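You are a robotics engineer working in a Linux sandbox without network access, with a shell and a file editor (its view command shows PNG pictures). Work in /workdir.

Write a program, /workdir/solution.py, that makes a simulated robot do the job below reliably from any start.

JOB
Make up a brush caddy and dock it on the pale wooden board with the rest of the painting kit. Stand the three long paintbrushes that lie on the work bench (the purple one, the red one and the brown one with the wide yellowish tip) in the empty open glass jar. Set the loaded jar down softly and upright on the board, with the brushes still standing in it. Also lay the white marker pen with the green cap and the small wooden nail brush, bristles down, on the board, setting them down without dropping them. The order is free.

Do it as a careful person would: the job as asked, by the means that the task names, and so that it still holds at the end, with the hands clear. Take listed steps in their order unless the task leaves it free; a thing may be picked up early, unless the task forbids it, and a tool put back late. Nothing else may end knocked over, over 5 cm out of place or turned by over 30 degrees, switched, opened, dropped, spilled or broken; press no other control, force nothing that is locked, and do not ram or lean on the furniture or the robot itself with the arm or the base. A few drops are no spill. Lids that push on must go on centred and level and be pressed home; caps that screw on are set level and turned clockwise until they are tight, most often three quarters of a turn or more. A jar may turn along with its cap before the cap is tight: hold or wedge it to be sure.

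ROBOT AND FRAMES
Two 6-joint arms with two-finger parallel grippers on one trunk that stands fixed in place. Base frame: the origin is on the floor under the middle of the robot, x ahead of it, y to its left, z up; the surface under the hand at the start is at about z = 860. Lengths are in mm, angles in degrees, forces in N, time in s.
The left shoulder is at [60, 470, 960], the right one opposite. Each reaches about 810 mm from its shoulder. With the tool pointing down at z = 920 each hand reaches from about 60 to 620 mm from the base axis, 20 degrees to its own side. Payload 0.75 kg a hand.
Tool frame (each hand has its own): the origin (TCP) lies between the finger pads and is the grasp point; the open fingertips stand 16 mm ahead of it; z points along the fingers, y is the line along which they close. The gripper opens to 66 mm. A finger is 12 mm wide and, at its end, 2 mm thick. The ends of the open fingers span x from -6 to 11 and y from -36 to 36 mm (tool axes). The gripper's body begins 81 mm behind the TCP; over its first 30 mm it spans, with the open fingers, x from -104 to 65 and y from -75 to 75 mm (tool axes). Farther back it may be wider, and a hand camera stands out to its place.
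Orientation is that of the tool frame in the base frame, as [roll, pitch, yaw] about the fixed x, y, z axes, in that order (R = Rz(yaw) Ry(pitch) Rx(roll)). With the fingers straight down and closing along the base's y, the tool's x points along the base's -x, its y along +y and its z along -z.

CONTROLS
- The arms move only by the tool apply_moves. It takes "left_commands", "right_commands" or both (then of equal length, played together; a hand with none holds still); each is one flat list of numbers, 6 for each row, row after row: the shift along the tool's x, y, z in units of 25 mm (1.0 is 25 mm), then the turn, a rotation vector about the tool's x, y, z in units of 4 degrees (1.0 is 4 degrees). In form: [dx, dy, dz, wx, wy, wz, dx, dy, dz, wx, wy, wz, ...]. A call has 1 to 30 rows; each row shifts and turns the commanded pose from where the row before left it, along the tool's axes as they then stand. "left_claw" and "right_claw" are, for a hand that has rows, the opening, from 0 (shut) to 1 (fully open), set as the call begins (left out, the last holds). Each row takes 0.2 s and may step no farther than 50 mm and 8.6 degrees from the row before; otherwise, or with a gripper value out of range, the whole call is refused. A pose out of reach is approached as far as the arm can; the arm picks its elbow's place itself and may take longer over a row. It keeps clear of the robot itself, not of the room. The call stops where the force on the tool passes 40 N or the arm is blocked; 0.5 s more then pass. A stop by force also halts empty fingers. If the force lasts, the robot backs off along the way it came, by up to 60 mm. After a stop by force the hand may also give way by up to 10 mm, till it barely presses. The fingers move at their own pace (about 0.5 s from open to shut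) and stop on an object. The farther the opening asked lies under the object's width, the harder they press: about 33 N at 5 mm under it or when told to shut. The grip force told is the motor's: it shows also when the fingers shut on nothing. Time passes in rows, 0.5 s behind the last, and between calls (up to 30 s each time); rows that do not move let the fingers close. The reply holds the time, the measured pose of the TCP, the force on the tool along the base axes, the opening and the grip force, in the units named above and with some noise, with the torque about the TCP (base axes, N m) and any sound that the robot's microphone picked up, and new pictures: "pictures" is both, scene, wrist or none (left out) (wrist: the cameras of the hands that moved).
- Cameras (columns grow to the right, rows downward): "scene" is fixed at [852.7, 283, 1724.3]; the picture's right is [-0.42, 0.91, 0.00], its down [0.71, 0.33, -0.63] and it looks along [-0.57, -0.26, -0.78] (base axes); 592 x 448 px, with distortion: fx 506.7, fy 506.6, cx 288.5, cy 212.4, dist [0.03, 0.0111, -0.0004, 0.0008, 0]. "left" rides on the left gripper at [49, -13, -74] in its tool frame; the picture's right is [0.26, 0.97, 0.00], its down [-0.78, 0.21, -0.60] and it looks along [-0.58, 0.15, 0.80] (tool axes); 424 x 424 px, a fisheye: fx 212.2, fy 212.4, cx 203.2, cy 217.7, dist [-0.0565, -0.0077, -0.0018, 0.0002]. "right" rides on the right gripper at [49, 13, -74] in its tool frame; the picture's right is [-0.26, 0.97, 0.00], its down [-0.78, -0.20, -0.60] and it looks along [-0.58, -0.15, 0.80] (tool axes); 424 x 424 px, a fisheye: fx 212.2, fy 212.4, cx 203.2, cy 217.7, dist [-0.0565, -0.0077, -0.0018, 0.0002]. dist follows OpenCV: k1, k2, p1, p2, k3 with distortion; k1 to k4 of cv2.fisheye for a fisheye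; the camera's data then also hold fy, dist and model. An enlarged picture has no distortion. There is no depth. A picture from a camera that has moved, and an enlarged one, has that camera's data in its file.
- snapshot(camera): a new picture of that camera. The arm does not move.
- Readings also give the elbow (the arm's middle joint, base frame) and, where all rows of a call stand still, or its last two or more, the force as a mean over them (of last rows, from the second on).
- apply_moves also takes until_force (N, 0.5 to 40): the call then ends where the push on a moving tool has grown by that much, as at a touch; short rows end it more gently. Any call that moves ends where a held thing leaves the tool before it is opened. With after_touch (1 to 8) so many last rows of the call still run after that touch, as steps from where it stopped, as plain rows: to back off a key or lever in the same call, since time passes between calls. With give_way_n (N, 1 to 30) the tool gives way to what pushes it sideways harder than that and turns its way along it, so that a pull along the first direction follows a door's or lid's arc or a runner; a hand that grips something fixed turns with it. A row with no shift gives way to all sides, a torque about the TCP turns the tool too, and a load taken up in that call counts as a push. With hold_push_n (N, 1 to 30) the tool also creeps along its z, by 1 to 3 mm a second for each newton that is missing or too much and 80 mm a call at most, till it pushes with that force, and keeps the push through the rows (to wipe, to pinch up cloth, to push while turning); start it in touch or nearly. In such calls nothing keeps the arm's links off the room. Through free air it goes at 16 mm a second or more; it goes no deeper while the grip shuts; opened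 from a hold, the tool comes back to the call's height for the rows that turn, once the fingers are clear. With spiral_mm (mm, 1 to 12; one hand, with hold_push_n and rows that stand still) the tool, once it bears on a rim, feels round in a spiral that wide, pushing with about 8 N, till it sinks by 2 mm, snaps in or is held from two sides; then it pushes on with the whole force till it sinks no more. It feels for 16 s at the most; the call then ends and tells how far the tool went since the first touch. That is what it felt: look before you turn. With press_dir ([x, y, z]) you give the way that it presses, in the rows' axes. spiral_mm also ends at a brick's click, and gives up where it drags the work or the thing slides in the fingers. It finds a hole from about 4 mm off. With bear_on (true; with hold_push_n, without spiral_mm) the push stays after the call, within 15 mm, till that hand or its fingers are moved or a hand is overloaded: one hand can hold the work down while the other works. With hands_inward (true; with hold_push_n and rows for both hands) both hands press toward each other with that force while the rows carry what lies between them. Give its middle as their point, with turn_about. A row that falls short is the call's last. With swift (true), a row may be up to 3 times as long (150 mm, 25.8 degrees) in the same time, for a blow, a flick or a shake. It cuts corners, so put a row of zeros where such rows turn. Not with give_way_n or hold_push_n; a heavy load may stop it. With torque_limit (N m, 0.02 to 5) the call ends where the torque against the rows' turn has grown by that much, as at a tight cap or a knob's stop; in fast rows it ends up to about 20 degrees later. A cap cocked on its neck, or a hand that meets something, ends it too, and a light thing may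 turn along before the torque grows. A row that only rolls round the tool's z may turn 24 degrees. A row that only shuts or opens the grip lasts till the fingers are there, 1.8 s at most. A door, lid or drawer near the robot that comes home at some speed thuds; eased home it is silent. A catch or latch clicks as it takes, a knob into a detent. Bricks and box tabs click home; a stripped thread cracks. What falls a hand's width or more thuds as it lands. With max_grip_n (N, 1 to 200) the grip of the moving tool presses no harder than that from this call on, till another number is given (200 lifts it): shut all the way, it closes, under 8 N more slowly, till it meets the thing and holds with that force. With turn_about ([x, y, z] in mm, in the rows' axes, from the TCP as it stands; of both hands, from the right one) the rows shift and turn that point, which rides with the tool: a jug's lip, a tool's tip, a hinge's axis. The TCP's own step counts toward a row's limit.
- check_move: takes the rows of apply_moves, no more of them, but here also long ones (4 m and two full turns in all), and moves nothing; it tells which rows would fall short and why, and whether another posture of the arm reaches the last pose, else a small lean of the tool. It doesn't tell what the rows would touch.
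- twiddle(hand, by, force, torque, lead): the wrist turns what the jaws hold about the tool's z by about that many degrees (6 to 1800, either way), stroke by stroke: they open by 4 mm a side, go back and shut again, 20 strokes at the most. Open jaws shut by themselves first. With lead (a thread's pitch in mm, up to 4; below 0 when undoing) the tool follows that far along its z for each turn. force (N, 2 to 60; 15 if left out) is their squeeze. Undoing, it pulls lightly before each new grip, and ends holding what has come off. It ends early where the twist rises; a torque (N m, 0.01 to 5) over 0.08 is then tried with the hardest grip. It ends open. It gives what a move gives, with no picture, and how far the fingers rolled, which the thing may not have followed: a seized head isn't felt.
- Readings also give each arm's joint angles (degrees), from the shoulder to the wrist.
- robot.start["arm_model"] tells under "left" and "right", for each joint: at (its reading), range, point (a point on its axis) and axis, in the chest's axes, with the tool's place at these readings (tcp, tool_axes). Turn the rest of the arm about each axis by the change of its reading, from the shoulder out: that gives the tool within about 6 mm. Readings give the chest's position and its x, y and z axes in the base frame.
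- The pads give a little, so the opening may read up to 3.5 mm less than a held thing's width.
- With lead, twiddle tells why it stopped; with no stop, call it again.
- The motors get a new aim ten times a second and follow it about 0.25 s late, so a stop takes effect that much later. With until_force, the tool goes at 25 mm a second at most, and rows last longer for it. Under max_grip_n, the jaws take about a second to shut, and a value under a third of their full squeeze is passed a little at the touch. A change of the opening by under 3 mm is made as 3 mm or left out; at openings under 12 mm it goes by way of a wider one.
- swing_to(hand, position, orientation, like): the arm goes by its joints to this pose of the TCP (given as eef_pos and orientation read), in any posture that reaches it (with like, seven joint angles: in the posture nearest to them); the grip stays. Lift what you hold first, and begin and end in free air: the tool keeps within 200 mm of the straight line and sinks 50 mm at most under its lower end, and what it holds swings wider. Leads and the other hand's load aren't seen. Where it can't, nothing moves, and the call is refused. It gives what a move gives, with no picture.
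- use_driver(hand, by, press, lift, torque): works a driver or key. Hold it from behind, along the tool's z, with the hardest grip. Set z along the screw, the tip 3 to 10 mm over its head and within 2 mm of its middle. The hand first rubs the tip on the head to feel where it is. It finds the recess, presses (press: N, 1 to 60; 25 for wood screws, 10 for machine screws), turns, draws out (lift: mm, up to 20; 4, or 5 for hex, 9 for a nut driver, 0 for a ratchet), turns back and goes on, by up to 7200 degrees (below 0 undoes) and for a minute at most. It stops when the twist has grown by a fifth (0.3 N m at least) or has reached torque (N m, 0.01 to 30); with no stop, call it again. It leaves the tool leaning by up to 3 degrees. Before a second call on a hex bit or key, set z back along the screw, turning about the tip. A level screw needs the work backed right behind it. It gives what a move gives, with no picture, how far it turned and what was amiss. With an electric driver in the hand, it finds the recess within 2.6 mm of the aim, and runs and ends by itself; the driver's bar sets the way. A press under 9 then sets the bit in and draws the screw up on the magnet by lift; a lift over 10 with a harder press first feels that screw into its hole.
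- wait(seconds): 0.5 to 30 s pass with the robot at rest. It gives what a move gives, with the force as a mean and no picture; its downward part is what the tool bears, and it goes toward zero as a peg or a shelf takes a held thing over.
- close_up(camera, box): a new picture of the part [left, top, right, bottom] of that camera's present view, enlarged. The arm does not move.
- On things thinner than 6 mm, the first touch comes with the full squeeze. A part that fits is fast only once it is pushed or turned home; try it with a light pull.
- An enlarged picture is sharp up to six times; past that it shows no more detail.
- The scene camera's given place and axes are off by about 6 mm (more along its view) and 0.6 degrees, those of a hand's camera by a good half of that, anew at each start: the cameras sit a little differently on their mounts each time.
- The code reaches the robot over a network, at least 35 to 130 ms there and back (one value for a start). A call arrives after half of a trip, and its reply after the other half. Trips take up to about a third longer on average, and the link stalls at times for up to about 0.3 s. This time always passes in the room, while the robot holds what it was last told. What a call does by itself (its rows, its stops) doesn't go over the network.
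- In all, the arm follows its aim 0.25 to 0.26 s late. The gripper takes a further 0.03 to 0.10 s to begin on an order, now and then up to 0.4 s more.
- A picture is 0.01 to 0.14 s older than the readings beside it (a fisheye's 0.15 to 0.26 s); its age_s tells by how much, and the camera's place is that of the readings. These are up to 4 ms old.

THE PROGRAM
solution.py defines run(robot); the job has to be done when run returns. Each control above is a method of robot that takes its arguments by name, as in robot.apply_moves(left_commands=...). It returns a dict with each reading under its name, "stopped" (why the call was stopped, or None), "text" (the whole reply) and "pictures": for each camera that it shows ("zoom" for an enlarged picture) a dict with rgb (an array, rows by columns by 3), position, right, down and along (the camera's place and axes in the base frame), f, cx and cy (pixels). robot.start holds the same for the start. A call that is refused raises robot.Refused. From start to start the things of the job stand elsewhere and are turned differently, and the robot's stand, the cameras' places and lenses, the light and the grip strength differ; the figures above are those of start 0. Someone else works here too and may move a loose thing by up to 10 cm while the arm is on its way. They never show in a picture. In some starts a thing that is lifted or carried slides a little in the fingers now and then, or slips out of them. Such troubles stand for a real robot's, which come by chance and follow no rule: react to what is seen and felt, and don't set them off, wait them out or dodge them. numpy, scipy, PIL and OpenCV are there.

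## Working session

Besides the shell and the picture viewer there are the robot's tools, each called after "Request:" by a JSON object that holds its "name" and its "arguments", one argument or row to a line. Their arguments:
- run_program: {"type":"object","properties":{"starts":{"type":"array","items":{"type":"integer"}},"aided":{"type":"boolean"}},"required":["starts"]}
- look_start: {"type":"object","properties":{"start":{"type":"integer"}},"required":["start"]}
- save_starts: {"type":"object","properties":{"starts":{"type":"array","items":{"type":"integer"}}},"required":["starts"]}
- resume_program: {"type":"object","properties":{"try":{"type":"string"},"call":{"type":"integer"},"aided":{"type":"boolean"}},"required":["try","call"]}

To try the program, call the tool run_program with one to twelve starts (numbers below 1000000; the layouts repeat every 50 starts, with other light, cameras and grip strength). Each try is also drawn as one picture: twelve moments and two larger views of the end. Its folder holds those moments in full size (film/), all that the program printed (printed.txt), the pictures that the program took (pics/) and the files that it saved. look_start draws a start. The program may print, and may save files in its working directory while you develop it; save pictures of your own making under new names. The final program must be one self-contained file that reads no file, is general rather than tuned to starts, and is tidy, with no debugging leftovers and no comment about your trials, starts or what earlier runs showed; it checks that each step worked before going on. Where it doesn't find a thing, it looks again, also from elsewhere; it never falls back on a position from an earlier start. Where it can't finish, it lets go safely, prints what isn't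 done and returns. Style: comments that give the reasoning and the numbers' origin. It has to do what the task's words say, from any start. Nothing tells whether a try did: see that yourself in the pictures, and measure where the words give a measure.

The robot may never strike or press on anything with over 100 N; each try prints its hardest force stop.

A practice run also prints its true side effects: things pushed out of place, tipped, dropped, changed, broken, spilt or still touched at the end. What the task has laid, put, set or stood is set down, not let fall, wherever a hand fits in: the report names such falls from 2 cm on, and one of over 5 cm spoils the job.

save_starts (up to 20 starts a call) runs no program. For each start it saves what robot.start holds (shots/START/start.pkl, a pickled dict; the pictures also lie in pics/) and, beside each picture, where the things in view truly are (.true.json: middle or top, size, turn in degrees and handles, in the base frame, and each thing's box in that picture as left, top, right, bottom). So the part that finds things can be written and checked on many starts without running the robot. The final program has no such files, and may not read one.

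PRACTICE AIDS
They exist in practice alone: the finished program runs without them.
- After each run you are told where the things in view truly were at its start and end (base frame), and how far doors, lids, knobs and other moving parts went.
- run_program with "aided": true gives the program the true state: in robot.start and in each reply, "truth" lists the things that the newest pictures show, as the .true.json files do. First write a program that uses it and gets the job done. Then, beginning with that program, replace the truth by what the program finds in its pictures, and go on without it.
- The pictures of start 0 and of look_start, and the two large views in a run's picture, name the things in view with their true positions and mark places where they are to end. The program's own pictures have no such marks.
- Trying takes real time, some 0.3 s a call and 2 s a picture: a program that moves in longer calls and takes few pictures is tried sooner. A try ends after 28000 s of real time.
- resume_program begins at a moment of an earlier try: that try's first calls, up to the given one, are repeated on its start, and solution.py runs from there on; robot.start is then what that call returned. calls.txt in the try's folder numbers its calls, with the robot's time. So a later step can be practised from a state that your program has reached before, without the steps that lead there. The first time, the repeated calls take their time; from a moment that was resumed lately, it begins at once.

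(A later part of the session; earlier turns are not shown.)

```bash
cd /workdir && cat dev/p2_vision.py
```

```text
# -------------------------------------------------------------------- things

BENCH_Z = 860.0
BOARD_HEIGHT, JAR_HEIGHT = 18.0, 86.0
JAR_RADIUS, RIM_RADIUS, MOUTH_RADIUS = 33.5, 28.0, 23.0


def rod(*stations):
    """Outline from (distance along the thing, width) pairs."""
    s = np.array(stations, float)
    return np.vstack([s * [1, 0.5], s[::-1] * [1, -0.5]])


def slab(length, width, corner):
    """Outline of a rectangle with rounded corners."""
    a = np.radians(np.concatenate([np.linspace(k, k + 90, 5) for k in (0, 90, 180, 270)]))
    signs = np.repeat([[1, 1], [-1, 1], [-1, -1], [1, -1]], 5, axis=0)
    return signs * [length / 2 - corner, width / 2 - corner] + corner * np.column_stack([np.cos(a), np.sin(a)])


def circle(radius):
    return slab(2 * radius, 2 * radius, radius)


# Shapes in mm, measured in rectified close-ups; +x runs to the bristles or to the cap.
# cue: the map it shows in. level: height of the outline that is matched, above its support.
# enough: the score that confirms it. hue: (R - G, B - G) of a handle, in logs, against the bench.
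# grip: the point that the fingers take, `ahead` of the TCP; it is `width` thick, and they come `gap` apart.
# spare: how much higher than that it can still be held.
HANDLE = dict(cue="thin", level=5, height=10, enough=0.6, ahead=11, width=9, gap=34, spare=2.5)
THINGS = {
    "board": dict(cue="wood", level=BOARD_HEIGHT, height=BOARD_HEIGHT, enough=0.35, outline=slab(180, 130, 1)),
    "jar": dict(cue="glass", level=JAR_HEIGHT - 1, height=JAR_HEIGHT, enough=0.45, outline=circle(JAR_RADIUS),
                grip=(0, 0, 81), ahead=7, width=2 * RIM_RADIUS, gap=66, spare=8),
    "nail brush": dict(cue="wood", level=32, height=34, enough=0.5, outline=slab(95, 36, 12),
                       grip=(0, 0, 25), ahead=7, width=36, gap=62, spare=3),
    "marker": dict(cue="green", level=9, height=18, enough=0.45, outline=rod((-67.5, 18), (67.5, 18)),
                   grip=(2, 0, 9), ahead=7, width=18, gap=42, spare=4),
    "purple brush": dict(HANDLE, grip=(20, 0, 5), hue=(0.22, 0.17), outline=rod(
        (-103, 3.5), (-45, 9), (-10, 10), (45, 9.5), (83, 14), (103, 16))),
    "red brush": dict(HANDLE, grip=(26, 0, 5), hue=(0.56, 0.1), outline=rod(
        (-97, 2.5), (-45, 7), (0, 9.5), (50, 9), (82, 13), (97, 14))),
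    "brown brush": dict(HANDLE, grip=(18, 0, 5), hue=(0.22, -0.25), outline=rod(
        (-99.5, 3), (-35, 9.5), (30, 9.5), (66, 14), (90, 22), (99.5, 18))),
}
BRUSHES = ["purple brush", "red brush", "brown brush"]


class Sighting:
    """Where a thing was seen: `p` is the point of its support under its middle."""

    def __init__(self, name, p, yaw=0.0, score=0.0):
        self.name, self.p, self.yaw, self.score = name, np.asarray(p, float), float(yaw), float(score)

    def place(self, points):
        """Points of the thing's own frame in the base frame."""
        points = np.atleast_2d(np.asarray(points, float))
        return self.p + points @ turn(UP, self.yaw)[:, :points.shape[1]].T

    def body(self, margin=0.0):
        """Corners of the prism that holds the thing, `margin` wider all round."""
        outline = THINGS[self.name]["outline"]
        foot = self.place(outline + margin * np.sign(outline))
        return np.vstack([foot, foot + UP * THINGS[self.name]["height"]])

    def contour(self):
        """Points whose hull is the thing as it shows against a plain ground."""
        if self.name == "jar":
            return np.vstack(jar_bodies(self.p))
        outline = THINGS[self.name]["outline"]
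        if self.name == "marker":       # a cylinder
            a = np.radians(np.arange(0, 360, 30))
            return self.place([(x, 9 * np.cos(b), 9 + 9 * np.sin(b)) for x in outline[:2, 0] for b in a])
        # The nail brush's wood ends 16 mm above the bench, where its bristles begin.
        heights = (16, 32) if self.name == "nail brush" else (0, THINGS[self.name]["height"])
        return np.vstack([self.place(outline) + UP * height for height in heights])

    def ring(self, height, scale=1.0):
        """Points about 5 mm apart along the outline, `height` above the support."""
        corners = THINGS[self.name]["outline"] * scale
        corners = np.vstack([corners, corners[:1]])
        run = np.append(0, np.cumsum(np.linalg.norm(np.diff(corners, axis=0), axis=1)))
        steps = np.arange(0, run[-1], 5)
        return self.place(np.column_stack([np.interp(steps, run, c) for c in corners.T])) + UP * height

    def surface(self):
        """Points on the thing's sides and top."""
        top = THINGS[self.name]["height"]
        return np.vstack([self.ring(z) for z in np.arange(top, 0, -15)] + [self.ring(top, s) for s in (0.3, 0.65)])

    def inset(self, points):
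        """How far the outermost of the points lies inside this thing's rectangle, seen from above."""
        own = (np.atleast_2d(points) - self.p) @ turn(UP, self.yaw)
        return (THINGS[self.name]["outline"].max(0) - np.abs(own[:, :2])).min()


# -------------------------------------------------------------------- seeing

UNSURE = 0.35       # a point out of sight speaks neither for a thing nor against it


def ramp(values, low, high):
    return np.clip((values - low) / (high - low), 0, 1).astype(np.float32)


def disc(pixels):
    size = int(round(pixels)) | 1
    return cv2.getStructuringElement(cv2.MORPH_ELLIPSE, (size, size))


def filled(shape, outlines):
    """Outlines (in pixels) drawn into a 0/1 image."""
    image = np.zeros(shape, np.uint8)
    for outline in outlines:
        cv2.fillPoly(image, [np.round(np.asarray(outline) * 16).astype(np.int32)], 1, shift=4)
    return image


def hull(points):
    return cv2.convexHull(np.asarray(points, np.float32))[:, 0]


class View:
    """A picture with its camera. `hidden` are convex bodies that block the view."""

    def __init__(self, picture, hidden=()):
        self.camera = picture
        self.position = np.asarray(picture["position"], float)
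        self.axes = np.column_stack([picture[k] for k in ("right", "down", "along")])
        self.rgb = np.asarray(picture["rgb"], np.float32)
        shape = self.rgb.shape[:2]
        self.clear = 1 - filled(shape, [hull(self.project(body)) for body in hidden])
        if picture.get("model") == "fisheye":
            # The lens draws a circle as wide as the picture; the corners stay black.
            v, u = np.indices(shape)
            self.clear[np.hypot(u - shape[1] / 2, v - shape[0] / 2) > shape[0] / 2 - 5] = 0
        self.white = np.ones(3, np.float32)
        colours, seen = self.sample(self.grid(np.array([430, 0, BENCH_Z]), (220, 600), 5))
        if seen.sum() > 20:
            # The pale blue bench is the brightest thing in blue; wood has two thirds of that.
            blue = colours[..., 2]
            self.white = np.median(colours[seen & (blue > 0.85 * np.percentile(blue[seen], 97))], axis=0)

    def without(self, bodies):
        """The same view with more bodies blocking it."""
        view = copy.copy(self)
        view.clear = self.clear & ~filled(self.clear.shape, [hull(self.project(body)) for body in bodies])
        return view

    def project(self, points):
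        c = self.camera
        x, y, z = np.moveaxis((np.asarray(points, float) - self.position) @ self.axes, -1, 0)
        if c.get("model") == "fisheye":
            k, r = c["dist"], np.hypot(x, y) + 1e-9
            t = np.minimum(np.arctan2(r, z), 1.5)
            scale = t * (1 + k[0] * t**2 + k[1] * t**4 + k[2] * t**6 + k[3] * t**8) / r
            x, y = x * scale, y * scale
        else:
            x, y = x / np.maximum(z, 1), y / np.maximum(z, 1)
            if c.get("dist") is not None:
                k, r2 = c["dist"], np.minimum(x * x + y * y, 2)
                scale = 1 + k[0] * r2 + k[1] * r2**2 + k[4] * r2**3
                x, y = (x * scale + 2 * k[2] * x * y + k[3] * (r2 + 2 * x * x),
                        y * scale + k[2] * (r2 + 2 * y * y) + 2 * k[3] * x * y)
        return np.stack([c["cx"] + c["f"] * x, c["cy"] + c.get("fy", c["f"]) * y], -1)

    @staticmethod
    def grid(centre, half, mm, axes=np.eye(3)):
        """Points of a plane about `centre`: columns along axes[:, 0], rows along axes[:, 1]."""
        nu, nv = (int(round(h / mm)) for h in half)
        v, u = np.mgrid[-nv:nv + 1, -nu:nu + 1] * float(mm)
        return centre + u[..., None] * axes[:, 0] + v[..., None] * axes[:, 1]

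    def sample(self, points, mm=0.0):
        """Colours (1 is the bench's) at a grid of points, and which of the points are in sight."""
        at = np.clip(self.project(points), -5, 2000).astype(np.float32)
        rgb = self.rgb
        middle = points[points.shape[0] // 2, points.shape[1] // 2]
        pixels = mm * self.camera["f"] / np.linalg.norm(middle - self.position)
        if pixels > 1.5:                # a coarse grid would skip thin lines
            rgb = cv2.GaussianBlur(rgb, (0, 0), 0.35 * pixels)
        colours = cv2.remap(rgb, at[..., 0], at[..., 1], cv2.INTER_LINEAR, borderMode=cv2.BORDER_REPLICATE)
        seen = cv2.remap(self.clear, at[..., 0], at[..., 1], cv2.INTER_NEAREST) > 0
        return (colours + 4) / self.white, seen

    def cast(self, points, through, normal=UP):
        """Where the camera's rays through the points meet a plane."""
        rays = np.asarray(points, float) - self.position
        return self.position + rays * ((through - self.position) @ normal / (rays @ normal))[..., None]


def surroundings(colours, pixels):
    """The colours with every dark feature narrower than `pixels` painted over."""
    smooth = cv2.GaussianBlur(colours, (0, 0), 0.8)
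    return cv2.morphologyEx(smooth, cv2.MORPH_CLOSE, np.ones((int(pixels) | 1,) * 2, np.uint8))


def cue_map(cue, view, points, mm):
    """How much each point of a grid looks like a kind of thing: 0 to 1, UNSURE where it can't be told."""
    colours, seen = view.sample(points, mm)
    r, g, b = np.moveaxis(np.log(colours), -1, 0)
    if cue == "thin":       # brushes keep under 0.6 of the light in some channel, shadows over 0.85
        backdrop = surroundings(colours, 28 / mm)
        likeness, sure = ramp((colours / backdrop).min(-1), 0.85, 0.6), backdrop[..., 1] > 0.45
    elif cue == "green":
        likeness, sure = ramp(g - np.maximum(r, b), 0.06, 0.22), True
    elif cue == "wood":     # where the picture is overexposed, wood keeps only a fifth of its colour
        gain = 1 + 4 * ramp(view.white.min(), 250, 258) * ramp(g, -0.1, -0.03)
        likeness = ramp((r - b) * gain, 0.12, 0.3) * ramp((g - b) * gain, 0.05, 0.15)
        # Dark wood may be a side in the shade or the floor beyond the bench.
        likeness, sure = likeness * (1 - (1 - UNSURE) * ramp(r, -0.45, -0.7)), True
    elif cue == "lines":    # the edges of glass refract into lines a millimetre wide
        grey = np.clip(128 + 70 * g, 0, 255).astype(np.uint8)
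        fine = np.abs(grey / 70 - cv2.medianBlur(grey, int(4 / mm) | 1) / 70)
        likeness, sure = ramp(cv2.GaussianBlur(fine, (0, 0), 0.8 / mm), 0.02, 0.1), True
    else:                   # seen through the glass, the bench is a neutral grey, 0.5 to 0.75 as bright
        likeness = (ramp((colours / surroundings(colours, 100 / mm)).mean(-1), 0.92, 0.72)
                    * ramp(g, -1.3, -0.95) * ramp(colours.max(-1) / colours.min(-1), 1.4, 1.2))
        sure = True
    return np.where(seen & sure, likeness, UNSURE).astype(np.float32)


def edge_field(image, faint):
    """Edges as vectors at twice their angle, so that it doesn't matter which side is the brighter.

    Their length nears 1 where the slope per pixel is well over `faint`."""
    down, right = np.gradient(cv2.GaussianBlur(image.astype(np.float32), (0, 0), 1), axis=(0, 1))
    slope = np.atleast_3d(right + 1j * down)
    field = (slope**2).sum(-1) / ((np.abs(slope)**2).sum(-1) + faint**2)
    return np.dstack([field.real, field.imag]).astype(np.float32)


def edge_map(view, points, mm):
    """The sharp edges on a grid of points; shadows and wood grain change by under 0.03 a mm."""
    colours, seen = view.sample(points, mm)
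    return edge_field(np.log(colours + 0.05), 0.06 * mm) * seen[..., None]


def wood_edges(view, points, mm):
    """The sharp edges that have wood on one side at least."""
    wood = (cue_map("wood", view, points, mm) > 0.3).astype(np.uint8)
    return edge_map(view, points, mm) * cv2.dilate(wood, disc(5 / mm))[..., None]


def change_map(view, before, points, tint=0.0):
    """How much a grid of points differs from an earlier view, the hand's soft shadows aside.

    What is looked for is dark, and may not show against a dark ground with at least that tint."""
    (now, seen), (then, seen_then) = view.sample(points), before.sample(points)
    change = cv2.GaussianBlur(np.log((now + 0.05) / (then + 0.05)), (0, 0), 1)
    # A shadow dims all colours alike, by a fifth at most.
    likeness = np.maximum(ramp(np.abs(change).max(-1), 0.18, 0.4), ramp(np.ptp(change, axis=-1), 0.1, 0.25))
    alike = (then[..., 1] < 0.45) & (np.ptp(then, axis=-1) >= tint)
    likeness = np.where(alike, np.maximum(likeness, UNSURE), likeness)
    return np.where(seen & seen_then, likeness, UNSURE).astype(np.float32)


class Sheet:
    """A sheet through `centre`, on which bodies are drawn as the camera sees them. It is level unless given axes."""

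    def __init__(self, view, centre, size, mm, axes=np.eye(3)):
        self.view, self.centre, self.mm, self.half, self.axes = view, centre, mm, int(size / mm), axes

    def draw(self, *bodies, convex=True):
        outlines = [(self.view.cast(body, self.centre, self.axes[:, 2]) - self.centre) @ self.axes[:, :2] / self.mm + self.half
                    for body in bodies]
        return filled((2 * self.half + 1,) * 2, map(hull, outlines) if convex else outlines)

    def stencil(self, parts, body, beyond=None):
        """Weights that sum to 1 over the parts and to -1 over a 7 mm band round them, off the body."""
        band = cv2.dilate(np.max(parts, axis=0), disc(17 / self.mm)) & ~body
        gaps = [band] if beyond is None else [band, beyond]
        weights = sum(sign * m / max(m.sum(), 1) / len(masks)
                      for sign, masks in ((1.0, parts), (-1.0, gaps)) for m in masks)
        return self.cropped(weights)

    def outline(self, body):
        """Weights for an edge map along a drawn body's outline."""
        field = edge_field(body, 0.25)
        return self.cropped(field / max(np.linalg.norm(field, axis=-1).sum(), 1))

    def cropped(self, weights):
        dv, du = np.abs(np.argwhere(weights)[:, :2] - self.half).max(0, initial=1)
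        return weights[self.half - dv:self.half + dv + 1, self.half - du:self.half + du + 1].astype(np.float32)

    def scores(self, stencils, reach, cue_of):
        """The best score, and the stencil that gave it, for each shift within `reach` (x, y in mm)."""
        reach = np.round(np.broadcast_to(reach, 2) / self.mm).astype(int)
        half = reach + np.max([s.shape[1::-1] for s in stencils], axis=0) // 2
        cue = cue_of(View.grid(self.centre, half * self.mm, self.mm, self.axes))
        scores = []
        for weights in stencils:
            v, u = (np.array(cue.shape[:2]) - weights.shape[:2]) // 2 - reach[::-1]
            scores.append(cv2.matchTemplate(cue[v:cue.shape[0] - v, u:cue.shape[1] - u], weights, cv2.TM_CCORR))
        return np.max(scores, axis=0), np.argmax(scores, axis=0)

    def peak(self, scores):
        """The index of the best score and the shift that it stands for."""
        v, u = np.unravel_index(scores.argmax(), scores.shape)
        return (v, u), self.axes[:, :2] @ [u - scores.shape[1] // 2, v - scores.shape[0] // 2] * self.mm


def jar_bodies(foot):
    """The jar's neck and its belly."""
    def rings(*layers):
        return np.vstack([Sighting("jar", foot + UP * z).place(circle(radius)) for radius, z in layers])

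    return rings((RIM_RADIUS, JAR_HEIGHT - 1), (29, 68)), rings((29, 70), (33.3, 59), (33.3, 8), (29.5, 1))


def wood_on_wood(thing):
    """The nail brush has the board's colour; there only its outline shows."""
    return thing.name == "nail brush" and thing.p[2] > BENCH_Z


def stencil_of(sheet, thing):
    """The stencil of a thing of the job at a supposed place."""
    outline, level = THINGS[thing.name]["outline"], THINGS[thing.name]["level"]

    def layer(height, shape=outline):
        return thing.place(shape) + UP * height

    def piece(first, last):
        return sheet.draw(layer(level), convex=False) & sheet.draw(layer(level, rod((first, 30), (last, 30))))

    if thing.name in BRUSHES:   # weighted by length, not by area, or the slender end would hardly count
        body = cv2.dilate(sheet.draw(layer(1), layer(5), layer(9), convex=False), disc(3 / sheet.mm))
        return sheet.stencil([piece(u, u + 35) for u in range(-105, 105, 35)], body)
    if thing.name == "marker":  # its green cap and its green plug
        parts = [piece(22, 68), piece(-68, -57)]
        return sheet.stencil(parts, parts[0] | parts[1])
    if thing.name == "jar":     # greyest at its foot
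        body = sheet.draw(*jar_bodies(thing.p))
        return sheet.stencil([sheet.draw(layer(3, circle(30))), body], body)
    body = sheet.draw(thing.contour())
    if wood_on_wood(thing):
        return 1.5 * sheet.outline(body)    # its edges are faint: a true match gets two thirds
    return sheet.stencil([body & ~cv2.erode(body, disc(24 / sheet.mm))], body)


def scan(view, name, near, reach, yaws, mm, count=1, axes=np.eye(3)):
    """The best matches of a thing within `reach` (mm along the two level axes) of `near`, at the given yaws."""
    kind = THINGS[name]
    sheet = Sheet(view, near + UP * kind["level"], 1.25 * kind["outline"].max() + 1.5 * kind["level"] + 15, mm, axes)
    stencils = [stencil_of(sheet, Sighting(name, near, yaw)) for yaw in yaws]
    if wood_on_wood(Sighting(name, near)):
        scores, which = sheet.scores(stencils, reach, lambda points: wood_edges(view, points, mm))
    else:
        scores, which = sheet.scores(stencils, reach, lambda points: cue_map(kind["cue"], view, points, mm))
    found = []
    for _ in range(count):
        at, shift = sheet.peak(scores)
        found.append(Sighting(name, near + shift, yaws[which[at]], scores[at]))
        # Rule out this match, and the same streak matched farther along itself.
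        zone = rod((-150, 22), (150, 22)) if name in BRUSHES else circle(35)
        gone = (found[-1].place(zone) - near) @ axes[:, :2] / mm + np.array(scores.shape[::-1]) // 2
        scores[filled(scores.shape, [gone]) > 0] = -1
    return found


def fit_rim(view, jar, reach):
    """The jar fitted in a close-up, by the fine lines of its rim and outline."""
    sheet = Sheet(view, jar.p + UP * (JAR_HEIGHT - 1), 150, 0.7)
    body = sheet.draw(*jar_bodies(jar.p))
    outer, inner = (sheet.draw(jar.place(circle(r)) + UP * (JAR_HEIGHT - 1)) for r in (RIM_RADIUS, MOUTH_RADIUS))
    stencil = sheet.stencil([outer & ~inner, body & ~cv2.erode(body, disc(6 / sheet.mm))], body)
    scores, _ = sheet.scores([stencil], reach, lambda points: cue_map("lines", view, points, sheet.mm))
    at, shift = sheet.peak(scores)
    return Sighting("jar", jar.p + shift, 0, scores[at])


def fit_tip(view, before, tip, axis, reach):
    """How far a hanging brush's tip appears from `tip`, at that height, and the score of the match.

    It is looked for within `reach`, along the line of sight and across it."""
    sheet = Sheet(view, tip, 130, 0.7, turn(UP, bearing(tip - view.position)))
    stencils = []
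    for swing in range(-15, 16, 5):
        along = turn(unit(view.position - tip), swing) @ axis
        axes = np.array([along, unit(np.cross(along, view.position - tip))])
        point, shaft, body, beyond = (sheet.draw(tip + rod(*stations) @ axes) for stations in (
            [(1, 1.5), (20, 2)], [(20, 2), (60, 4)], [(-2, 6), (60, 13), (85, 14)], [(-22, 3), (-3, 3)]))
        stencils.append(sheet.stencil([point, shaft], body, beyond))
    scores, _ = sheet.scores(stencils, reach, lambda points: change_map(view, before, points, 0.08))
    at, shift = sheet.peak(scores)
    return shift, scores[at]


def fit_fingers(view, before, p, R, gap, reach):
    """How far the open fingers appear from where they are read, at their height, and the score."""
    sheet = Sheet(view, p + R[:, 2] * FINGER_TIP, 200, 0.7)
    pieces = [sheet.draw(p + body @ R.T) for body in finger_bodies(gap)]
    stencil = sheet.stencil([pieces[k] for k in FINGER_ENDS], np.max(pieces, axis=0))
    scores, _ = sheet.scores([stencil], reach, lambda points: change_map(view, before, points))
    at, shift = sheet.peak(scores)
    return shift, scores[at]


def fit_mount(view, p, R, mirror):
    """How far a hand camera sits from its given place (tool axes; up to 10 mm), told by its own open fingertips."""
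    # The fingers as the left camera sees them, cast onto the plane of their tips: x and y in the tool frame.
    outlines = [(8.3, -33.5), (-2, -33.5), (-60, -53), (-5.3, -70)], [(8.3, 33.5), (-2, 33.5), (-59, 70), (-0.3, 70)]
    normal, moment = np.zeros((3, 3)), np.zeros(3)
    for outline in outlines:
        corners = p + np.array([(x, y * mirror, FINGER_TIP) for x, y in outline]) @ R.T
        tip = corners[:2].mean(0)
        sheet = Sheet(view, tip, 22, 0.3, R)
        scores, _ = sheet.scores([sheet.outline(sheet.draw(corners))], 14, lambda points: edge_map(view, points, sheet.mm))
        at, shift = sheet.peak(scores)
        if scores[at] < 0.5:
            return np.zeros(3)
        # The camera lies where the two lines of sight cross, if they are laid through the true tips.
        ray = unit(tip + shift - view.position)
        across = np.eye(3) - np.outer(ray, ray)
        normal, moment = normal + across, moment + across @ tip
    return (np.linalg.solve(normal, moment) - view.position) @ R


def fit_jar(view, jar, reach):
    """The jar fitted from the side by a hand camera; its size tells how far off it is."""
    ahead = unit(at_height(jar.p - view.position, 0))
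    sheet = Sheet(view, jar.p + UP * 40, 120, 0.8, np.column_stack([np.cross(UP, ahead), UP, ahead]))
    neck = jar.p + UP * 80
    stencils, poses = [], list(product(range(-reach, reach + 1, 2), (-5, -2.5, 0, 2.5, 5)))
    for depth, roll in poses:       # the hand may be rolled by some degrees more than it reads
        bodies = (neck + ahead * depth + (body - neck) @ turn(ahead, roll).T for body in jar_bodies(jar.p))
        stencils.append(sheet.outline(sheet.draw(*bodies)))
    scores, which = sheet.scores(stencils, reach, lambda points: edge_map(view, points, sheet.mm))
    at, shift = sheet.peak(scores)
    return Sighting("jar", jar.p + ahead * poses[which[at]][0] + shift, 0, scores[at])


def strip(view, brush):
    """Colours and cue on a strip along a brush, in 1 mm steps: 25 rows across it, 191 columns along."""
    points = view.grid(brush.p + UP * 5, (125, 30), 1, turn(UP, brush.yaw))
    return view.sample(points)[0][18:-18, 30:-30], cue_map("thin", view, points, 1)[18:-18, 30:-30]


def refine(view, rough, reach=8, swing=4, mm=1.0):
    """A rough sighting fitted more closely. A brush is also tried end for end."""
    yaws = rough.yaw + np.linspace(-swing, swing, 2 * int(swing) + 1)
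    if rough.name not in BRUSHES:
        fit = scan(view, rough.name, rough.p, reach, yaws, mm)[0]
        if wood_on_wood(fit):   # the marker's edges may pass for its sides, but the marker is not wood
            fit.score -= np.mean(cue_map("wood", view, fit.ring(32, 0.6)[:, None], mm) < 0.2)
        return fit
    fits = [scan(view, rough.name, rough.p, reach, yaws + flip, mm)[0] for flip in (0, 180)]
    for fit in fits:        # the head is the wider end; a pencil has no wider end
        cue = strip(view, fit)[1]
        fit.score += 0.4 * (cue[:, -30:].mean() - cue[:, :30].mean()) - hue_error(view, fit)
    return max(fits, key=lambda fit: fit.score)


def hue_error(view, brush):
    """How badly the colour of a streak's handle suits the brush that it is taken for."""
    colours, cue = (a[10:15, 40:130] for a in strip(view, brush))
    if np.sum(cue > 0.5) < 20:
        return 1.0
    r, g, b = np.log(colours[cue > 0.5].mean(0))
    hue = np.array([r - g, b - g]) / max(-g, 0.3)       # per unit of darkness, so that blur doesn't matter
    errors = {name: np.linalg.norm(hue - THINGS[name]["hue"]) for name in BRUSHES}
    # Light and camera shift a hue by up to 0.2; the three handles lie 0.35 or more apart.
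    return max(errors[brush.name] - 0.2, 0) + errors[brush.name] - min(errors.values())


# The part of the bench that the two arms cover: its middle and its half sizes.
WORK_MIDDLE, WORK_HALF = np.array([430.0, 0.0, BENCH_Z]), (260, 540)


def candidates(view, name):
    """The likeliest places of a thing anywhere on the bench, the best first."""
    if name in BRUSHES:         # a coarse match may lie far along the streak
        rough = scan(view, name, WORK_MIDDLE, WORK_HALF, np.arange(0, 360, 4), 2.5, count=6)
        fits = [refine(view, streak, reach=45, swing=3, mm=1.5) for streak in rough]
    else:
        yaws = {"jar": [0], "marker": np.arange(0, 360, 6)}.get(name, np.arange(0, 180, 8))
        rough = scan(view, name, WORK_MIDDLE, WORK_HALF, yaws, 2.5, count=3)
        fits = [refine(view, thing, swing=0 if name == "jar" else 6, mm=1.5) for thing in rough]
    return sorted(fits, key=lambda fit: -fit.score)[:3]


def clutter(view):
    """Points that may lie inside something tall: columns that hide the bench all the way from its level up.

    Nearer than x = 300 the bench may end. The pigment jars, the tallest things, are 115 mm high."""
    feet = view.grid(np.array([550.0, 0.0, BENCH_Z]), (250, 650), 10)
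    solid, points = True, []
    for height in range(0, 121, 10):
        colours, seen = view.sample(feet + UP * height, 4)
        solid = solid & seen & ((colours.min(-1) < 0.75) | (np.ptp(colours, axis=-1) > 0.15))
        if height in (40, 60, 80, 100, 120):
            points.append(feet[solid] + UP * height)
    return np.vstack(points)
```

```bash
cd /workdir && cat dev/p3_arm.py dev/p4_scene.py
```

```text
# ---------------------------------------------------------------------- arms

class Trouble(Exception):
    """A step did not work; whoever catches this looks again and retries."""


# Friction holds each joint this many degrees short of its command, on the side it
# comes from (half the gap between the two ways of reaching one pose).
JOINT_LAG = np.array([0.18, 1.0, 0.55, 0.2, 0.3, 0.2])
FULL_GAP = 66.0
# The elbow's friction reads as 26 N at the tool at this angle of the elbow, and as 40 N at half of it.
STRETCHED = 60


class Arm:
    """One arm, moved to poses in the base frame with its joints' lag made up for."""

    def __init__(self, robot, side):
        self.robot, self.side = robot, side
        self.lag = np.zeros(6)          # command minus reading, joint by joint
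        self.held = None                # the grasp, while a thing is in the fingers
        self.read(robot.start)
        self.mount = fit_mount(View(robot.start["pictures"][side]), self.p, self.R, SIGN[side])

    def read(self, reply):
        self.reply = reply
        self.p = np.array(reply[self.side + "_eef_pos"], float)
        self.R = Rotation.from_euler("xyz", reply[self.side + "_orientation"], degrees=True).as_matrix()
        self.gap = reply[self.side + "_finger_gap"]
        self.q = joints_for(self.side, self.p, self.R)

    def send(self, rows, gap=None, look=None, **options):
        if gap is not None:
            options[self.side + "_claw"] = float(np.clip(gap / FULL_GAP, 0, 1))
        if look:
            options["pictures"] = look
        options[self.side + "_commands"] = [float(v) for row in rows for v in row]
        self.read(self.robot.apply_moves(**options))

    def route(self, start, p, R, step):
        """Joint angles along a straight line of the TCP; None if part of it is out of reach.

        A wide turn follows the wrist's own joints, which keeps them off their limits."""
        p0, R0 = pose_at(self.side, start)
        end = joints_for(self.side, p, R)
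        if end is None:
            return None
        swing = Rotation.from_matrix(R0.T @ R).as_rotvec()
        wide = np.linalg.norm(swing) > 0.4 or abs(end[3] + end[5] - start[3] - start[5]) > 90
        if wide:
            axes = [pose_at(self.side, start + (end - start) * t)[1] for t in np.linspace(0, 1, 9)]
            arc = 8 * max(Rotation.from_matrix(a.T @ b).magnitude() for a, b in zip(axes, axes[1:]))
        else:
            arc = np.linalg.norm(swing)
        # 6.5 of the 8.6 degrees that a row may turn: the rest is for the lag's share.
        count = int(max(1, np.ceil(np.linalg.norm(p - p0) / step), np.ceil(np.degrees(arc) / 6.5)))
        path = []
        for t in np.arange(1, count + 1) / count:
            Rt = (pose_at(self.side, start + (end - start) * t)[1] if wide
                  else R0 @ Rotation.from_rotvec(swing * t).as_matrix())
            q = joints_for(self.side, p0 + (p - p0) * t, Rt)
            if q is None or np.any(q < JOINT_LOW) or np.any(q > JOINT_HIGH):
                return None
            path.append(q)
        return path

    def follow(self, path, gap=None, look=None, **options):
        """Run through joint angles, each commanded beyond its aim by the joint's lag."""
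        start, before, lag = self.q, self.q, self.lag
        p0, R0 = pose_at(self.side, self.q + lag)
        rows = []
        for q in path:
            # A joint that is to move by 0.1 degree or more needs its whole lag ahead of it.
            weight = np.minimum(np.abs(q - before) / 0.1, 1)
            lag = lag * (1 - weight) + JOINT_LAG * np.sign(q - before) * weight
            p1, R1 = pose_at(self.side, q + lag)
            swing = np.degrees(Rotation.from_matrix(R0.T @ R1).as_rotvec())
            parts = int(np.ceil(max(np.linalg.norm(p1 - p0) / 49, np.linalg.norm(swing) / 8.5, 1e-3)))
            for _ in range(parts):
                rows.append(np.concatenate([R0.T @ (p1 - p0) / parts / 25, swing / parts / 4]))
                R0 = R0 @ Rotation.from_rotvec(np.radians(swing) / parts).as_matrix()
            p0, before = p1, q
        if look:
            rows.append(np.zeros(6))    # a hand camera's picture is up to 0.26 s old
        for first in range(0, len(rows), 30):
            self.send(rows[first:first + 30], gap, look if first + 30 >= len(rows) else None, **options)
            if self.reply["stopped"]:
                self.lag = np.zeros(6)  # a stop takes the command back to where the tool got
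                return False
        # A joint that has just travelled sits at the edge of its friction band.
        travelled = np.abs(self.q - start) > 1.5
        self.lag = np.where(travelled, lag, np.clip(path[-1] + lag - self.q, -JOINT_LAG, JOINT_LAG))
        return True

    def path_to(self, p, R, step):
        path = self.route(self.q, np.asarray(p, float), R, step)
        if path is None:
            raise Trouble("the %s hand cannot get to %s" % (self.side, np.round(p)))
        return path

    def go(self, p, R=None, step=35, within=None, **options):
        """Move straight to a pose; with `within`, correct till the reading is that near (mm).

        A stop by force means contact, unless the arm is so stretched that friction may have caused it."""
        R = self.R if R is None else R
        for _ in range(4):
            if self.follow(self.path_to(p, R, step), **options):
                if within is None or np.linalg.norm(self.p - p) < within:
                    break
            elif self.q[2] > STRETCHED or self.held and not self.holds():
                break
        if self.reply["stopped"]:
            raise Trouble("the %s hand was stopped: %s" % (self.side, self.reply["stopped"]))

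    def touch_down(self, lowest):
        """Sink till the tool bears on something; False if it finds nothing above the height `lowest`.

        Friction would trip a stop on force, but a held push discounts it. At 3 N the tool
        creeps by about 7 mm a second, so a call that gains under 2 mm has met the ground."""
        while self.p[2] > lowest:
            height = self.p[2]
            self.send([np.zeros(6)] * 9, hold_push_n=3, press_dir=[float(v) for v in -UP @ self.R])
            if self.reply["stopped"] or self.p[2] > height - 2:
                return True
        return False

    def grip(self, gap, rows=4, **options):
        self.send([np.zeros(6)] * rows, gap, **options)

    def holds(self):
        """Whether the thing that was gripped still keeps the fingers apart."""
        return self.held is not None and self.gap > 0.5 * THINGS[self.held.name]["width"]

    def bodies(self):
        """The hand and its load in the tool frame."""
        return hand_bodies(self.gap) + ([self.held.load()] if self.held else [])

    def silhouette(self):
        """Bodies in the base frame that cover the whole arm, with 10 mm for its errors."""
        cube = block((-1, 1), (-1, 1), (-1, 1))
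        hand = [self.p + (body[:, None] + 10 * cube).reshape(-1, 3) @ self.R.T for body in self.bodies()]
        joints = [SHOULDER[self.side], np.array(self.reply[self.side + "_elbow"]), self.p - WRIST_TO_TCP * self.R[:, 2]]
        return hand + [np.vstack([a + 45 * cube, b + 45 * cube]) for a, b in zip(joints, joints[1:])]

    def view(self):
        """What the hand camera showed at the end of the last move."""
        picture = self.reply["pictures"][self.side]
        fingers = [self.p + body @ self.R.T for body in finger_bodies(self.gap)]
        return View(dict(picture, position=picture["position"] + self.R @ self.mount), fingers)


# --------------------------------------------------------------------- scene

class Scene:
    """What is known of the bench, kept up to date with the fixed camera."""

    def __init__(self, robot, arms):
        self.robot, self.arms = robot, arms
        self.aim = np.eye(3)            # turns the camera's given axes into its true ones
        self.seen = {}                  # name: its last sighting
        self.standing = {}              # brush in the jar: the way that it leans
        self.overview = View(robot.start["pictures"]["scene"])
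        self.untouched = None           # the bench as the first survey showed it
        self.clutter = np.empty((0, 3))

    def view(self, picture):
        return View(dict(picture, **{axis: self.aim @ picture[axis] for axis in ("right", "down", "along")}))

    def snapshot(self):
        return self.unblocked(self.view(self.robot.snapshot(camera="scene")["pictures"]["scene"]))

    def close_up(self, p, radius):
        """An enlarged picture of all that lies within `radius` of a point."""
        size = np.array(self.overview.clear.shape[::-1])
        half = radius * self.overview.camera["f"] / np.linalg.norm(p - self.overview.position) * size / size[1]
        middle = np.clip(self.overview.project(p), half, size - half)
        box = [int(v) for v in (*(middle - half), *(middle + half))]
        return self.view(self.robot.close_up(camera="scene", box=box)["pictures"]["zoom"])

    def jar_close_up(self, jar):
        return self.close_up(jar.p + UP * JAR_HEIGHT, 105)

    def unblocked(self, view):
        return view.without([body for arm in self.arms.values() for body in arm.silhouette()])

    def apart_from(self, view, name):
        """The view less the known things that could hide `name` or pass for it."""
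        hiding = []
        if name != "nail brush":        # that one stands taller than all that lies about it
            hiding += [thing.body(3) for thing in self.seen.values() if thing.name not in (name, "board", "jar")]
        if name != "jar" and "jar" in self.seen:
            hiding += [*jar_bodies(self.seen["jar"].p), *self.fans()]
        if name in BRUSHES and "board" in self.seen:    # a shaded side of the board is a brown streak
            corners = self.seen["board"].place([(90, 65), (-90, 65), (-90, -65), (90, -65)])
            post = block((-3, 3), (-3, 3), (0, BOARD_HEIGHT))
            hiding += [np.vstack([a + post, b + post]) for a, b in zip(corners, np.roll(corners, 1, axis=0))]
        return view.without(hiding)

    def fans(self):
        """Where each standing brush may be. Its tip is at the wall and it rests on the far rim,
        which leans it by 20 to 31 degrees; the next ones may push it round along the rim."""
        rim = self.seen["jar"].p + UP * JAR_HEIGHT
        return [np.array([rim + heading(azimuth + swing) * (17 + s * np.sin(lean)) + UP * s * np.cos(lean)
                          for swing in range(-45, 46, 15) for lean in np.radians([20, 31]) for s in range(0, 116, 15)])
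                for azimuth in self.standing.values()]

    def obstacles(self, *apart):
        """Points on all known things but those named."""
        things = [thing.surface() for thing in self.seen.values() if thing.name not in apart]
        fans = self.fans() if "jar" in self.seen and "standing" not in apart else []
        return np.vstack([np.empty((0, 3)), *things, *fans])

    def on_board(self, name, overhang=np.inf):
        """Whether a thing rests on the board, with no more than `overhang` over its edge."""
        thing, board = self.seen.get(name), self.seen.get("board")
        return bool(thing and board and thing.p[2] > BENCH_Z and board.inset(thing.ring(0)) > -overhang)

    def change(self, view, before, thing):
        """The share of a thing's outline that is in sight and looks different from an earlier view."""
        ring = thing.ring(THINGS[thing.name]["level"], 0.95)[:, None]
        return np.mean(change_map(self.apart_from(view, thing.name), before, ring) > 0.7)

    def changed(self, view, thing):
        return self.change(view, self.overview, thing) > 0.08

    def hidden(self, view, thing):
        """Whether so much of a thing is out of sight that it can't be expected to be recognised."""
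        return self.apart_from(view, thing.name).sample(thing.ring(THINGS[thing.name]["level"])[:, None])[1].mean() < 0.75

    def has_fallen(self, view, brush):
        """Whether a streak is a brush that has left the jar: it is new, and it doesn't start in the jar's mouth."""
        if "jar" in self.seen:
            mouth = self.seen["jar"].p + UP * JAR_HEIGHT
            line = view.cast(brush.place([(x, 0, 5) for x in range(-160, 161, 5)]), mouth)
            if np.linalg.norm(line - mouth, axis=1).min() < MOUTH_RADIUS:
                return False
        return brush.score > 0.55 and self.change(view, self.untouched, brush) > 0.25

    def board_moved(self):
        """Whether what the arm leaves in sight of the board fits clearly better somewhere else.

        With half of it hidden, a shift by 50 mm still makes a difference of 0.15 or more."""
        board, view = self.seen["board"], self.apart_from(self.snapshot(), "board")
        here, anywhere = (scan(view, "board", board.p, reach, [board.yaw], 2)[0].score for reach in (6, 110))
        return anywhere > here + 0.12

    def places_for(self, view, name):
        """Rough sightings of a thing, on the bench or on the board."""
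        view = self.apart_from(view, name)
        if name != "nail brush" or "board" not in self.seen:
            return candidates(view, name)
        board = self.seen["board"]
        on_board = scan(view, name, board.p + UP * BOARD_HEIGHT, 90, np.arange(0, 180, 4), 1.5, count=3)
        return candidates(view.without([board.body(3)]), name) + [fit for fit in on_board if self.changed(view, fit)]

    def inspect(self, rough):
        """A rough sighting checked and fitted in a close-up."""
        name, kind = rough.name, THINGS[rough.name]
        if name != "board" and "board" in self.seen:
            # A thing on the board appears where one on the bench would lie 13 mm farther off.
            raised = self.overview.cast(rough.p + UP * kind["level"], UP * (BENCH_Z + BOARD_HEIGHT + kind["level"]))
            if self.seen["board"].inset(raised) > 0:
                rough = Sighting(name, raised - UP * kind["level"], rough.yaw)
        if name == "jar":
            return fit_rim(self.unblocked(self.jar_close_up(rough)), rough, 28)
        view = self.unblocked(self.close_up(rough.p, kind["outline"].max() + 45))
        return refine(self.apart_from(view, name), rough, reach=20, swing=8)

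    def confirm(self, roughs, allowance=0.0):
        """Keep the first of the rough sightings that a close-up bears out."""
        for rough in roughs:
            fit = self.inspect(rough)
            if fit.score > THINGS[fit.name]["enough"] - allowance:
                self.seen[fit.name] = fit
                return True
        return False

    def survey(self):
        """Look at the whole bench, and find anew each thing whose place looks different.

        Things that can hide others come first, and the brushes that should be standing last."""
        view = self.snapshot()
        carried = [arm.held.name for arm in self.arms.values() if arm.held]
        for name in sorted(THINGS, key=lambda name: name in self.standing):
            last = self.seen.get(name)
            if name in carried or last and (not self.changed(view, last) or self.confirm([last], 0.08)):
                continue
            roughs = self.places_for(view, name)
            if name in self.standing:   # it is looked for only in case it has fallen out
                roughs = [rough for rough in roughs if self.has_fallen(view, rough)]
            # Off the board the nail brush is plain to see; if it shows nowhere else, it is still there.
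            if not self.confirm(roughs) and last and not self.hidden(view, last) and not wood_on_wood(last):
                del self.seen[name]
        self.overview, self.untouched = view, self.untouched or view
        self.clutter = clutter(self.apart_from(view, None).without([t.body(8) for t in self.seen.values()]))

    def bare_spots(self, around):
        """Points of the bench, up to 270 mm from a point, with nothing but bench for 25 mm all round."""
        points = View.grid(at_height(around, BENCH_Z), (270, 270), 5)
        colours, seen = self.snapshot().sample(points, 5)
        bare = seen & (colours.min(-1) > 0.7) & (np.ptp(colours, axis=-1) < 0.12)
        return points[::6, ::6][cv2.erode(bare.astype(np.uint8), disc(11))[::6, ::6] > 0]
```

```bash
cd /workdir && cat dev/p5_plan.py
```

```text
# ------------------------------------------------------------------ planning

class Solid:
    """Convex bodies that move as one, for measuring how near they come to points."""

    def __init__(self, bodies):
        faces = [np.unique(ConvexHull(body).equations.round(2), axis=0) for body in bodies]
        self.corners, self.faces = np.vstack(bodies), np.vstack(faces)
        self.firsts = np.cumsum([0] + [len(f) for f in faces[:-1]])

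    def clearance(self, points, p=0.0, R=np.eye(3)):
        """The least distance (30 at most, below 0 inside) of the points from the bodies at a pose."""
        own = (points - p) @ R
        own = own[np.all((own > self.corners.min(0) - 30) & (own < self.corners.max(0) + 30), axis=1)]
        if not len(own):
            return 30.0
        beyond = own @ self.faces[:, :3].T + self.faces[:, 3]
        return min(np.maximum.reduceat(beyond, self.firsts, axis=1).min(), 30.0)


class Grasp:
    """A way to hold a thing: the tool's axes and place in the thing's own frame.

    The tool's x points along `azimuth` there; it is leant by `tilt` and rolled about the thing's length."""

    def __init__(self, side, name, azimuth, tilt, roll=0):
        self.side, self.name, self.azimuth, self.tilt, self.roll = side, name, azimuth, tilt, roll
        self.axes = turn([1, 0, 0], roll) @ tool_axes(azimuth, tilt)
        self.place = THINGS[name]["grip"] - self.axes[:, 2] * THINGS[name]["ahead"]

    def rolled(self, roll):
        """The same hold on a round thing, turned about its length."""
        return Grasp(self.side, self.name, self.azimuth, self.tilt, roll)

    def load(self):
        return (Sighting(self.name, np.zeros(3)).body() - self.place) @ self.axes

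    def at(self, thing, above=0):
        """The tool's pose with the thing at a sighting, or that much above it."""
        return thing.place(self.place)[0] + UP * above, turn(UP, thing.yaw) @ self.axes

    def upright(self, tip, azimuth, lean):
        """The tool's pose with a brush on end, its bristles up and leaning away from the hand."""
        R, square = turn(UP, azimuth) @ turn([0, 1, 0], lean - 90), self.rolled(0)
        own_tip = THINGS[self.name]["outline"].min(0)[0], 0, THINGS[self.name]["level"]
        return tip + R @ (square.place - own_tip), R @ square.axes


def cheapest(options):
    """The (cost, choice) pair of least cost."""
    return min(options, key=lambda option: option[0], default=(np.inf, None))


def crowding(room, wanted):
    return max(wanted - room, 0) ** 2 / wanted


# Places on the board (x, y, yaw in its frame) that leave 14 mm or more between the things, and 7 mm to the edge.
LAYOUT = {"marker": (0, -44, 0), "nail brush": (-40, 18, 140), "jar": (47, 22, 0)}
# Missing toward the edge does less harm than landing on something, by about so many mm.
EDGE_SLACK = {"marker": 2, "nail brush": 6, "jar": 4}
# A brush's way into the jar: its tip's height, how far that is toward the hand, and the lean.
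# It ends almost as it will rest, with the tip at the near wall, so that it has no way to fall.
WAY_IN = [(JAR_HEIGHT + 14, 3, 5), (JAR_HEIGHT - 30, 5, 12), (11, 19, 16)]
HOVER = 60      # from here the hand camera sees a whole brush


class Planner:
    """Chooses hands, grasps, places and routes, by their cost in reach and in room."""

    def __init__(self, scene):
        self.scene = scene

    def cost(self, side, poses, hand, obstacles):
        total = 0.0
        for p, R in poses:
            q = reachable(side, p, R)
            if q is None:
                return np.inf
            # A stretched elbow, a straight wrist or a joint near its end leaves no room for corrections.
            total += (crowding(q[2], STRETCHED) * 1.5 + max(30 - q[4], 0) / 6
                      + np.maximum(12 - np.minimum(q - JOINT_LOW, JOINT_HIGH - q), 0).sum() / 6)
            # One view overrates the clutter's height, so it counts for less than known things.
            total += (crowding(hand.clearance(obstacles, p, R), 22)
                      + crowding(hand.clearance(self.scene.clutter, p, R), 22) / 4)
        return total

    def grasps(self, name):
        """(cost, grasp) for each way to pick a thing up that is within reach."""
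        thing, hand = self.scene.seen[name], Solid(hand_bodies(THINGS[name]["gap"]))
        obstacles = self.scene.obstacles(name, "board" if thing.p[2] > BENCH_Z else None)
        if name == "jar":       # from the robot's side, the hand halfway down so as to stay under the brushes
            azimuths, tilts, best, rolls = range(110, 251, 10), (-35, -45, -55), -45, [0]
        elif name in BRUSHES:   # leant toward the handle, the hand will slope down toward the jar
            azimuths, tilts, best, rolls = [180], range(-20, 26, 5), 15, [0, 10, -10, 20, -20]
        else:
            azimuths, tilts, best = [0, 180], range(-40, 31, 10), 0
            rolls = [0, 15, -15] if name == "marker" else [0]
        for side, azimuth, tilt in product(SHOULDER, azimuths, tilts):
            options = []
            for roll in rolls:
                grasp = Grasp(side, name, azimuth, tilt, roll)
                poses = [grasp.at(thing), self.before_jar(grasp, thing) if name == "jar" else grasp.at(thing, HOVER)]
                options.append((self.cost(side, poses, hand, obstacles) + abs(tilt - best) / 10 + abs(roll) / 5, grasp))
            cost, grasp = cheapest(options)
            if cost < np.inf:
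                yield cost, grasp

    @staticmethod
    def before_jar(grasp, jar):
        """The pose in front of the jar from which the fingers slide level round its neck."""
        p, R = grasp.at(jar)
        return p + 55 * heading(jar.yaw + grasp.azimuth), R

    def setting(self, grasp, spot):
        """(cost, (grasp, spot)) of the best way to set a thing down at a spot, turned as it may be."""
        name = grasp.name
        hand = Solid(hand_bodies(THINGS[name]["width"] + 10))
        obstacles = self.scene.obstacles(name, "board", "standing" if name == "jar" else None)
        options = []
        for swing, roll in product((0, 20, -20, 40, -40) if name == "jar" else (0, 180),
                                   (0, 15, -15, 30, -30) if name == "marker" else [0]):
            hold, turned = grasp.rolled(roll), Sighting(name, spot.p, (0 if name == "jar" else spot.yaw) + swing)
            cost = self.cost(grasp.side, [hold.at(turned), hold.at(turned, 40)], hand, obstacles)
            options.append((cost + abs(roll) / 5 + abs(wrap(swing, 180)) / 40, (hold, turned)))
        return cheapest(options)

    def standing(self, grasp):
        """(cost, azimuth) of the best side from which to stand a brush in the jar."""
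        jar, hand = self.scene.seen["jar"], Solid(hand_bodies(24))
        obstacles = self.scene.obstacles(grasp.name, "standing")
        # Near straight ahead, both hands lean their brushes the same way, clear of the hand that comes next.
        return cheapest((self.cost(grasp.side, [grasp.upright(jar.p + UP * height, azimuth, lean)
                                                for height, lean in ((JAR_HEIGHT + 30, 5), (11, 16))], hand, obstacles)
                         + abs(azimuth) / 25, azimuth) for azimuth in range(-70, 71, 10))

    def gauging_spot(self, grasp, azimuth):
        """A bare spot near the jar on which the held brush can be stood on end, or None."""
        jar, hand = self.scene.seen["jar"], Solid(hand_bodies(10) + [grasp.rolled(0).load()])
        obstacles, options = self.scene.obstacles(grasp.name), []
        for spot in self.scene.bare_spots(jar.p):
            # Near the jar the arm errs alike; 130 mm off, the jar can't have been pushed there meanwhile.
            distance = np.linalg.norm(spot - jar.p)
            if distance > 130:
                poses = [grasp.upright(spot + UP * height, azimuth, WAY_IN[0][2]) for height in (-20, 30)]
                options.append((self.cost(grasp.side, poses, hand, obstacles) + distance / 40, spot))
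        cost, spot = cheapest(options)
        return spot if cost < 25 else None

    def best_grasp(self, name, spot=None):
        """(cost, grasp) for picking a thing up and bringing it to its place."""
        best = np.inf, None
        for cost, grasp in sorted(self.grasps(name), key=lambda option: option[0]):
            if cost < best[0]:
                onward = self.standing(grasp) if name in BRUSHES else self.setting(grasp, spot)
                best = cheapest([best, (cost + onward[0], grasp)])
        return best

    def cost_after_docking(self, name, spots):
        """What moving a thing would cost if the jar stood on the board already."""
        later = copy.copy(self.scene)
        later.seen = dict(later.seen, jar=Sighting("jar", spots["jar"].p))
        return Planner(later).best_grasp(name, spots.get(name))[0]

    def spots(self, mirror):
        """The layout on the board as it lies now, mirrored along its length and its width by two signs."""
        board = self.scene.seen["board"]
        return {name: Sighting(name, board.place(np.multiply((x, y), mirror))[0] + UP * BOARD_HEIGHT,
                               board.yaw + yaw * mirror[0] * mirror[1]) for name, (x, y, yaw) in LAYOUT.items()}

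    def layout(self):
        """The spots that agree with what is on the board, and of those the ones that are easiest to reach."""
        seen, options = self.scene.seen, []
        laid = [name for name in LAYOUT if self.scene.on_board(name)]
        for mirror in product((1, -1), repeat=2):
            spots = self.spots(mirror)
            cost = sum(np.linalg.norm(seen[name].p - spots[name].p) for name in laid)
            if len(laid) < 2:   # the board may overhang the near edge of the bench, so the heavy jar goes far from that
                cost += -spots["jar"].p[0] / 15 + sum(min(self.best_grasp(name, spots[name])[0], 50)
                                                      for name in LAYOUT if name in seen and name not in laid)
            options.append((cost, spots))
        return cheapest(options)[1]

    def roomiest(self, name, spots):
        """(room, spot): a thing's spot, shifted to where the others leave it the most room."""
        scene, spot = self.scene, spots[name]
        others = [scene.seen[other] if scene.on_board(other) else spots[other] for other in LAYOUT if other != name]
        points = np.vstack([other.ring(5) for other in others])
        solid, ring, options = Solid([spot.body()]), spot.ring(0), []
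        for shift in View.grid(np.zeros(3), (24, 24), 2).reshape(-1, 3):
            inset = scene.seen["board"].inset(ring + shift)
            room = min(solid.clearance(points, shift), inset + EDGE_SLACK[name] * (inset > 1))
            options.append((np.linalg.norm(shift) / 20 - room, (room, Sighting(name, spot.p + shift, spot.yaw))))
        return cheapest(options)[1]

    def in_the_way(self, laid, spots):
        """If too little room is left for a thing that is still to come, the laid one that is farthest off its spot."""
        if laid and any(self.roomiest(name, spots)[0] < 8 for name in LAYOUT if not self.scene.on_board(name)):
            return max(laid, key=lambda name: np.linalg.norm(self.scene.seen[name].p - spots[name].p))
        return None

    def route(self, arm, p, R):
        """Poses on the lowest way to a pose that keeps the hand and its load clear of everything."""
        name = arm.held and arm.held.name
        solid = Solid(arm.bodies())
        obstacles = self.scene.obstacles(name)
        wanted = 16 if name == "jar" else 28        # the lower the jar is carried, the less a slip can harm it
        if joints_for(arm.side, p, R) is None:
            raise Trouble("the %s hand cannot reach %s" % (arm.side, np.round(p)))
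        options = []
        for rise, pull in product((0, 20, 40, 70, 110, 160, 220), (0, 80)):
            level = min(arm.p[2], p[2]) + rise
            stops = [(self.raised(arm.side, at, axes, level, pull), axes) for at, axes in ((arm.p, arm.R), (p, R))]
            stops.append((p, R))
            path = [arm.q]
            for at, axes in stops:
                leg = arm.route(path[-1], at, axes, 15)
                if leg is None:
                    break
                path += leg
            else:
                cost = len(path) / 10 + pull / 40
                for at, axes in (pose_at(arm.side, q) for q in path):
                    lowest = at[2] + (solid.corners @ axes[2]).min() - BENCH_Z
                    cost += (crowding(min(solid.clearance(obstacles, at, axes), lowest), wanted)
                             + crowding(solid.clearance(self.scene.clutter, at, axes), wanted) / 4)
                options.append((cost, stops))
        if not options:
            raise Trouble("the %s hand has no way to %s" % (arm.side, np.round(p)))
        return cheapest(options)[1]

    @staticmethod
    def raised(side, p, R, level, pull):
        """A point over p at the level, drawn toward the shoulder by `pull` and as far as reach demands."""
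        inward = unit(at_height(SHOULDER[side] - p, 0))
        for extra in range(0, 200, 10):
            point = at_height(p, max(p[2], level)) + inward * (pull + extra)
            q = reachable(side, point, R)
            if q is not None and q[2] > min(45, joints_for(side, p, R)[2] - 2):
                return point
        return at_height(p, max(p[2], level))
```

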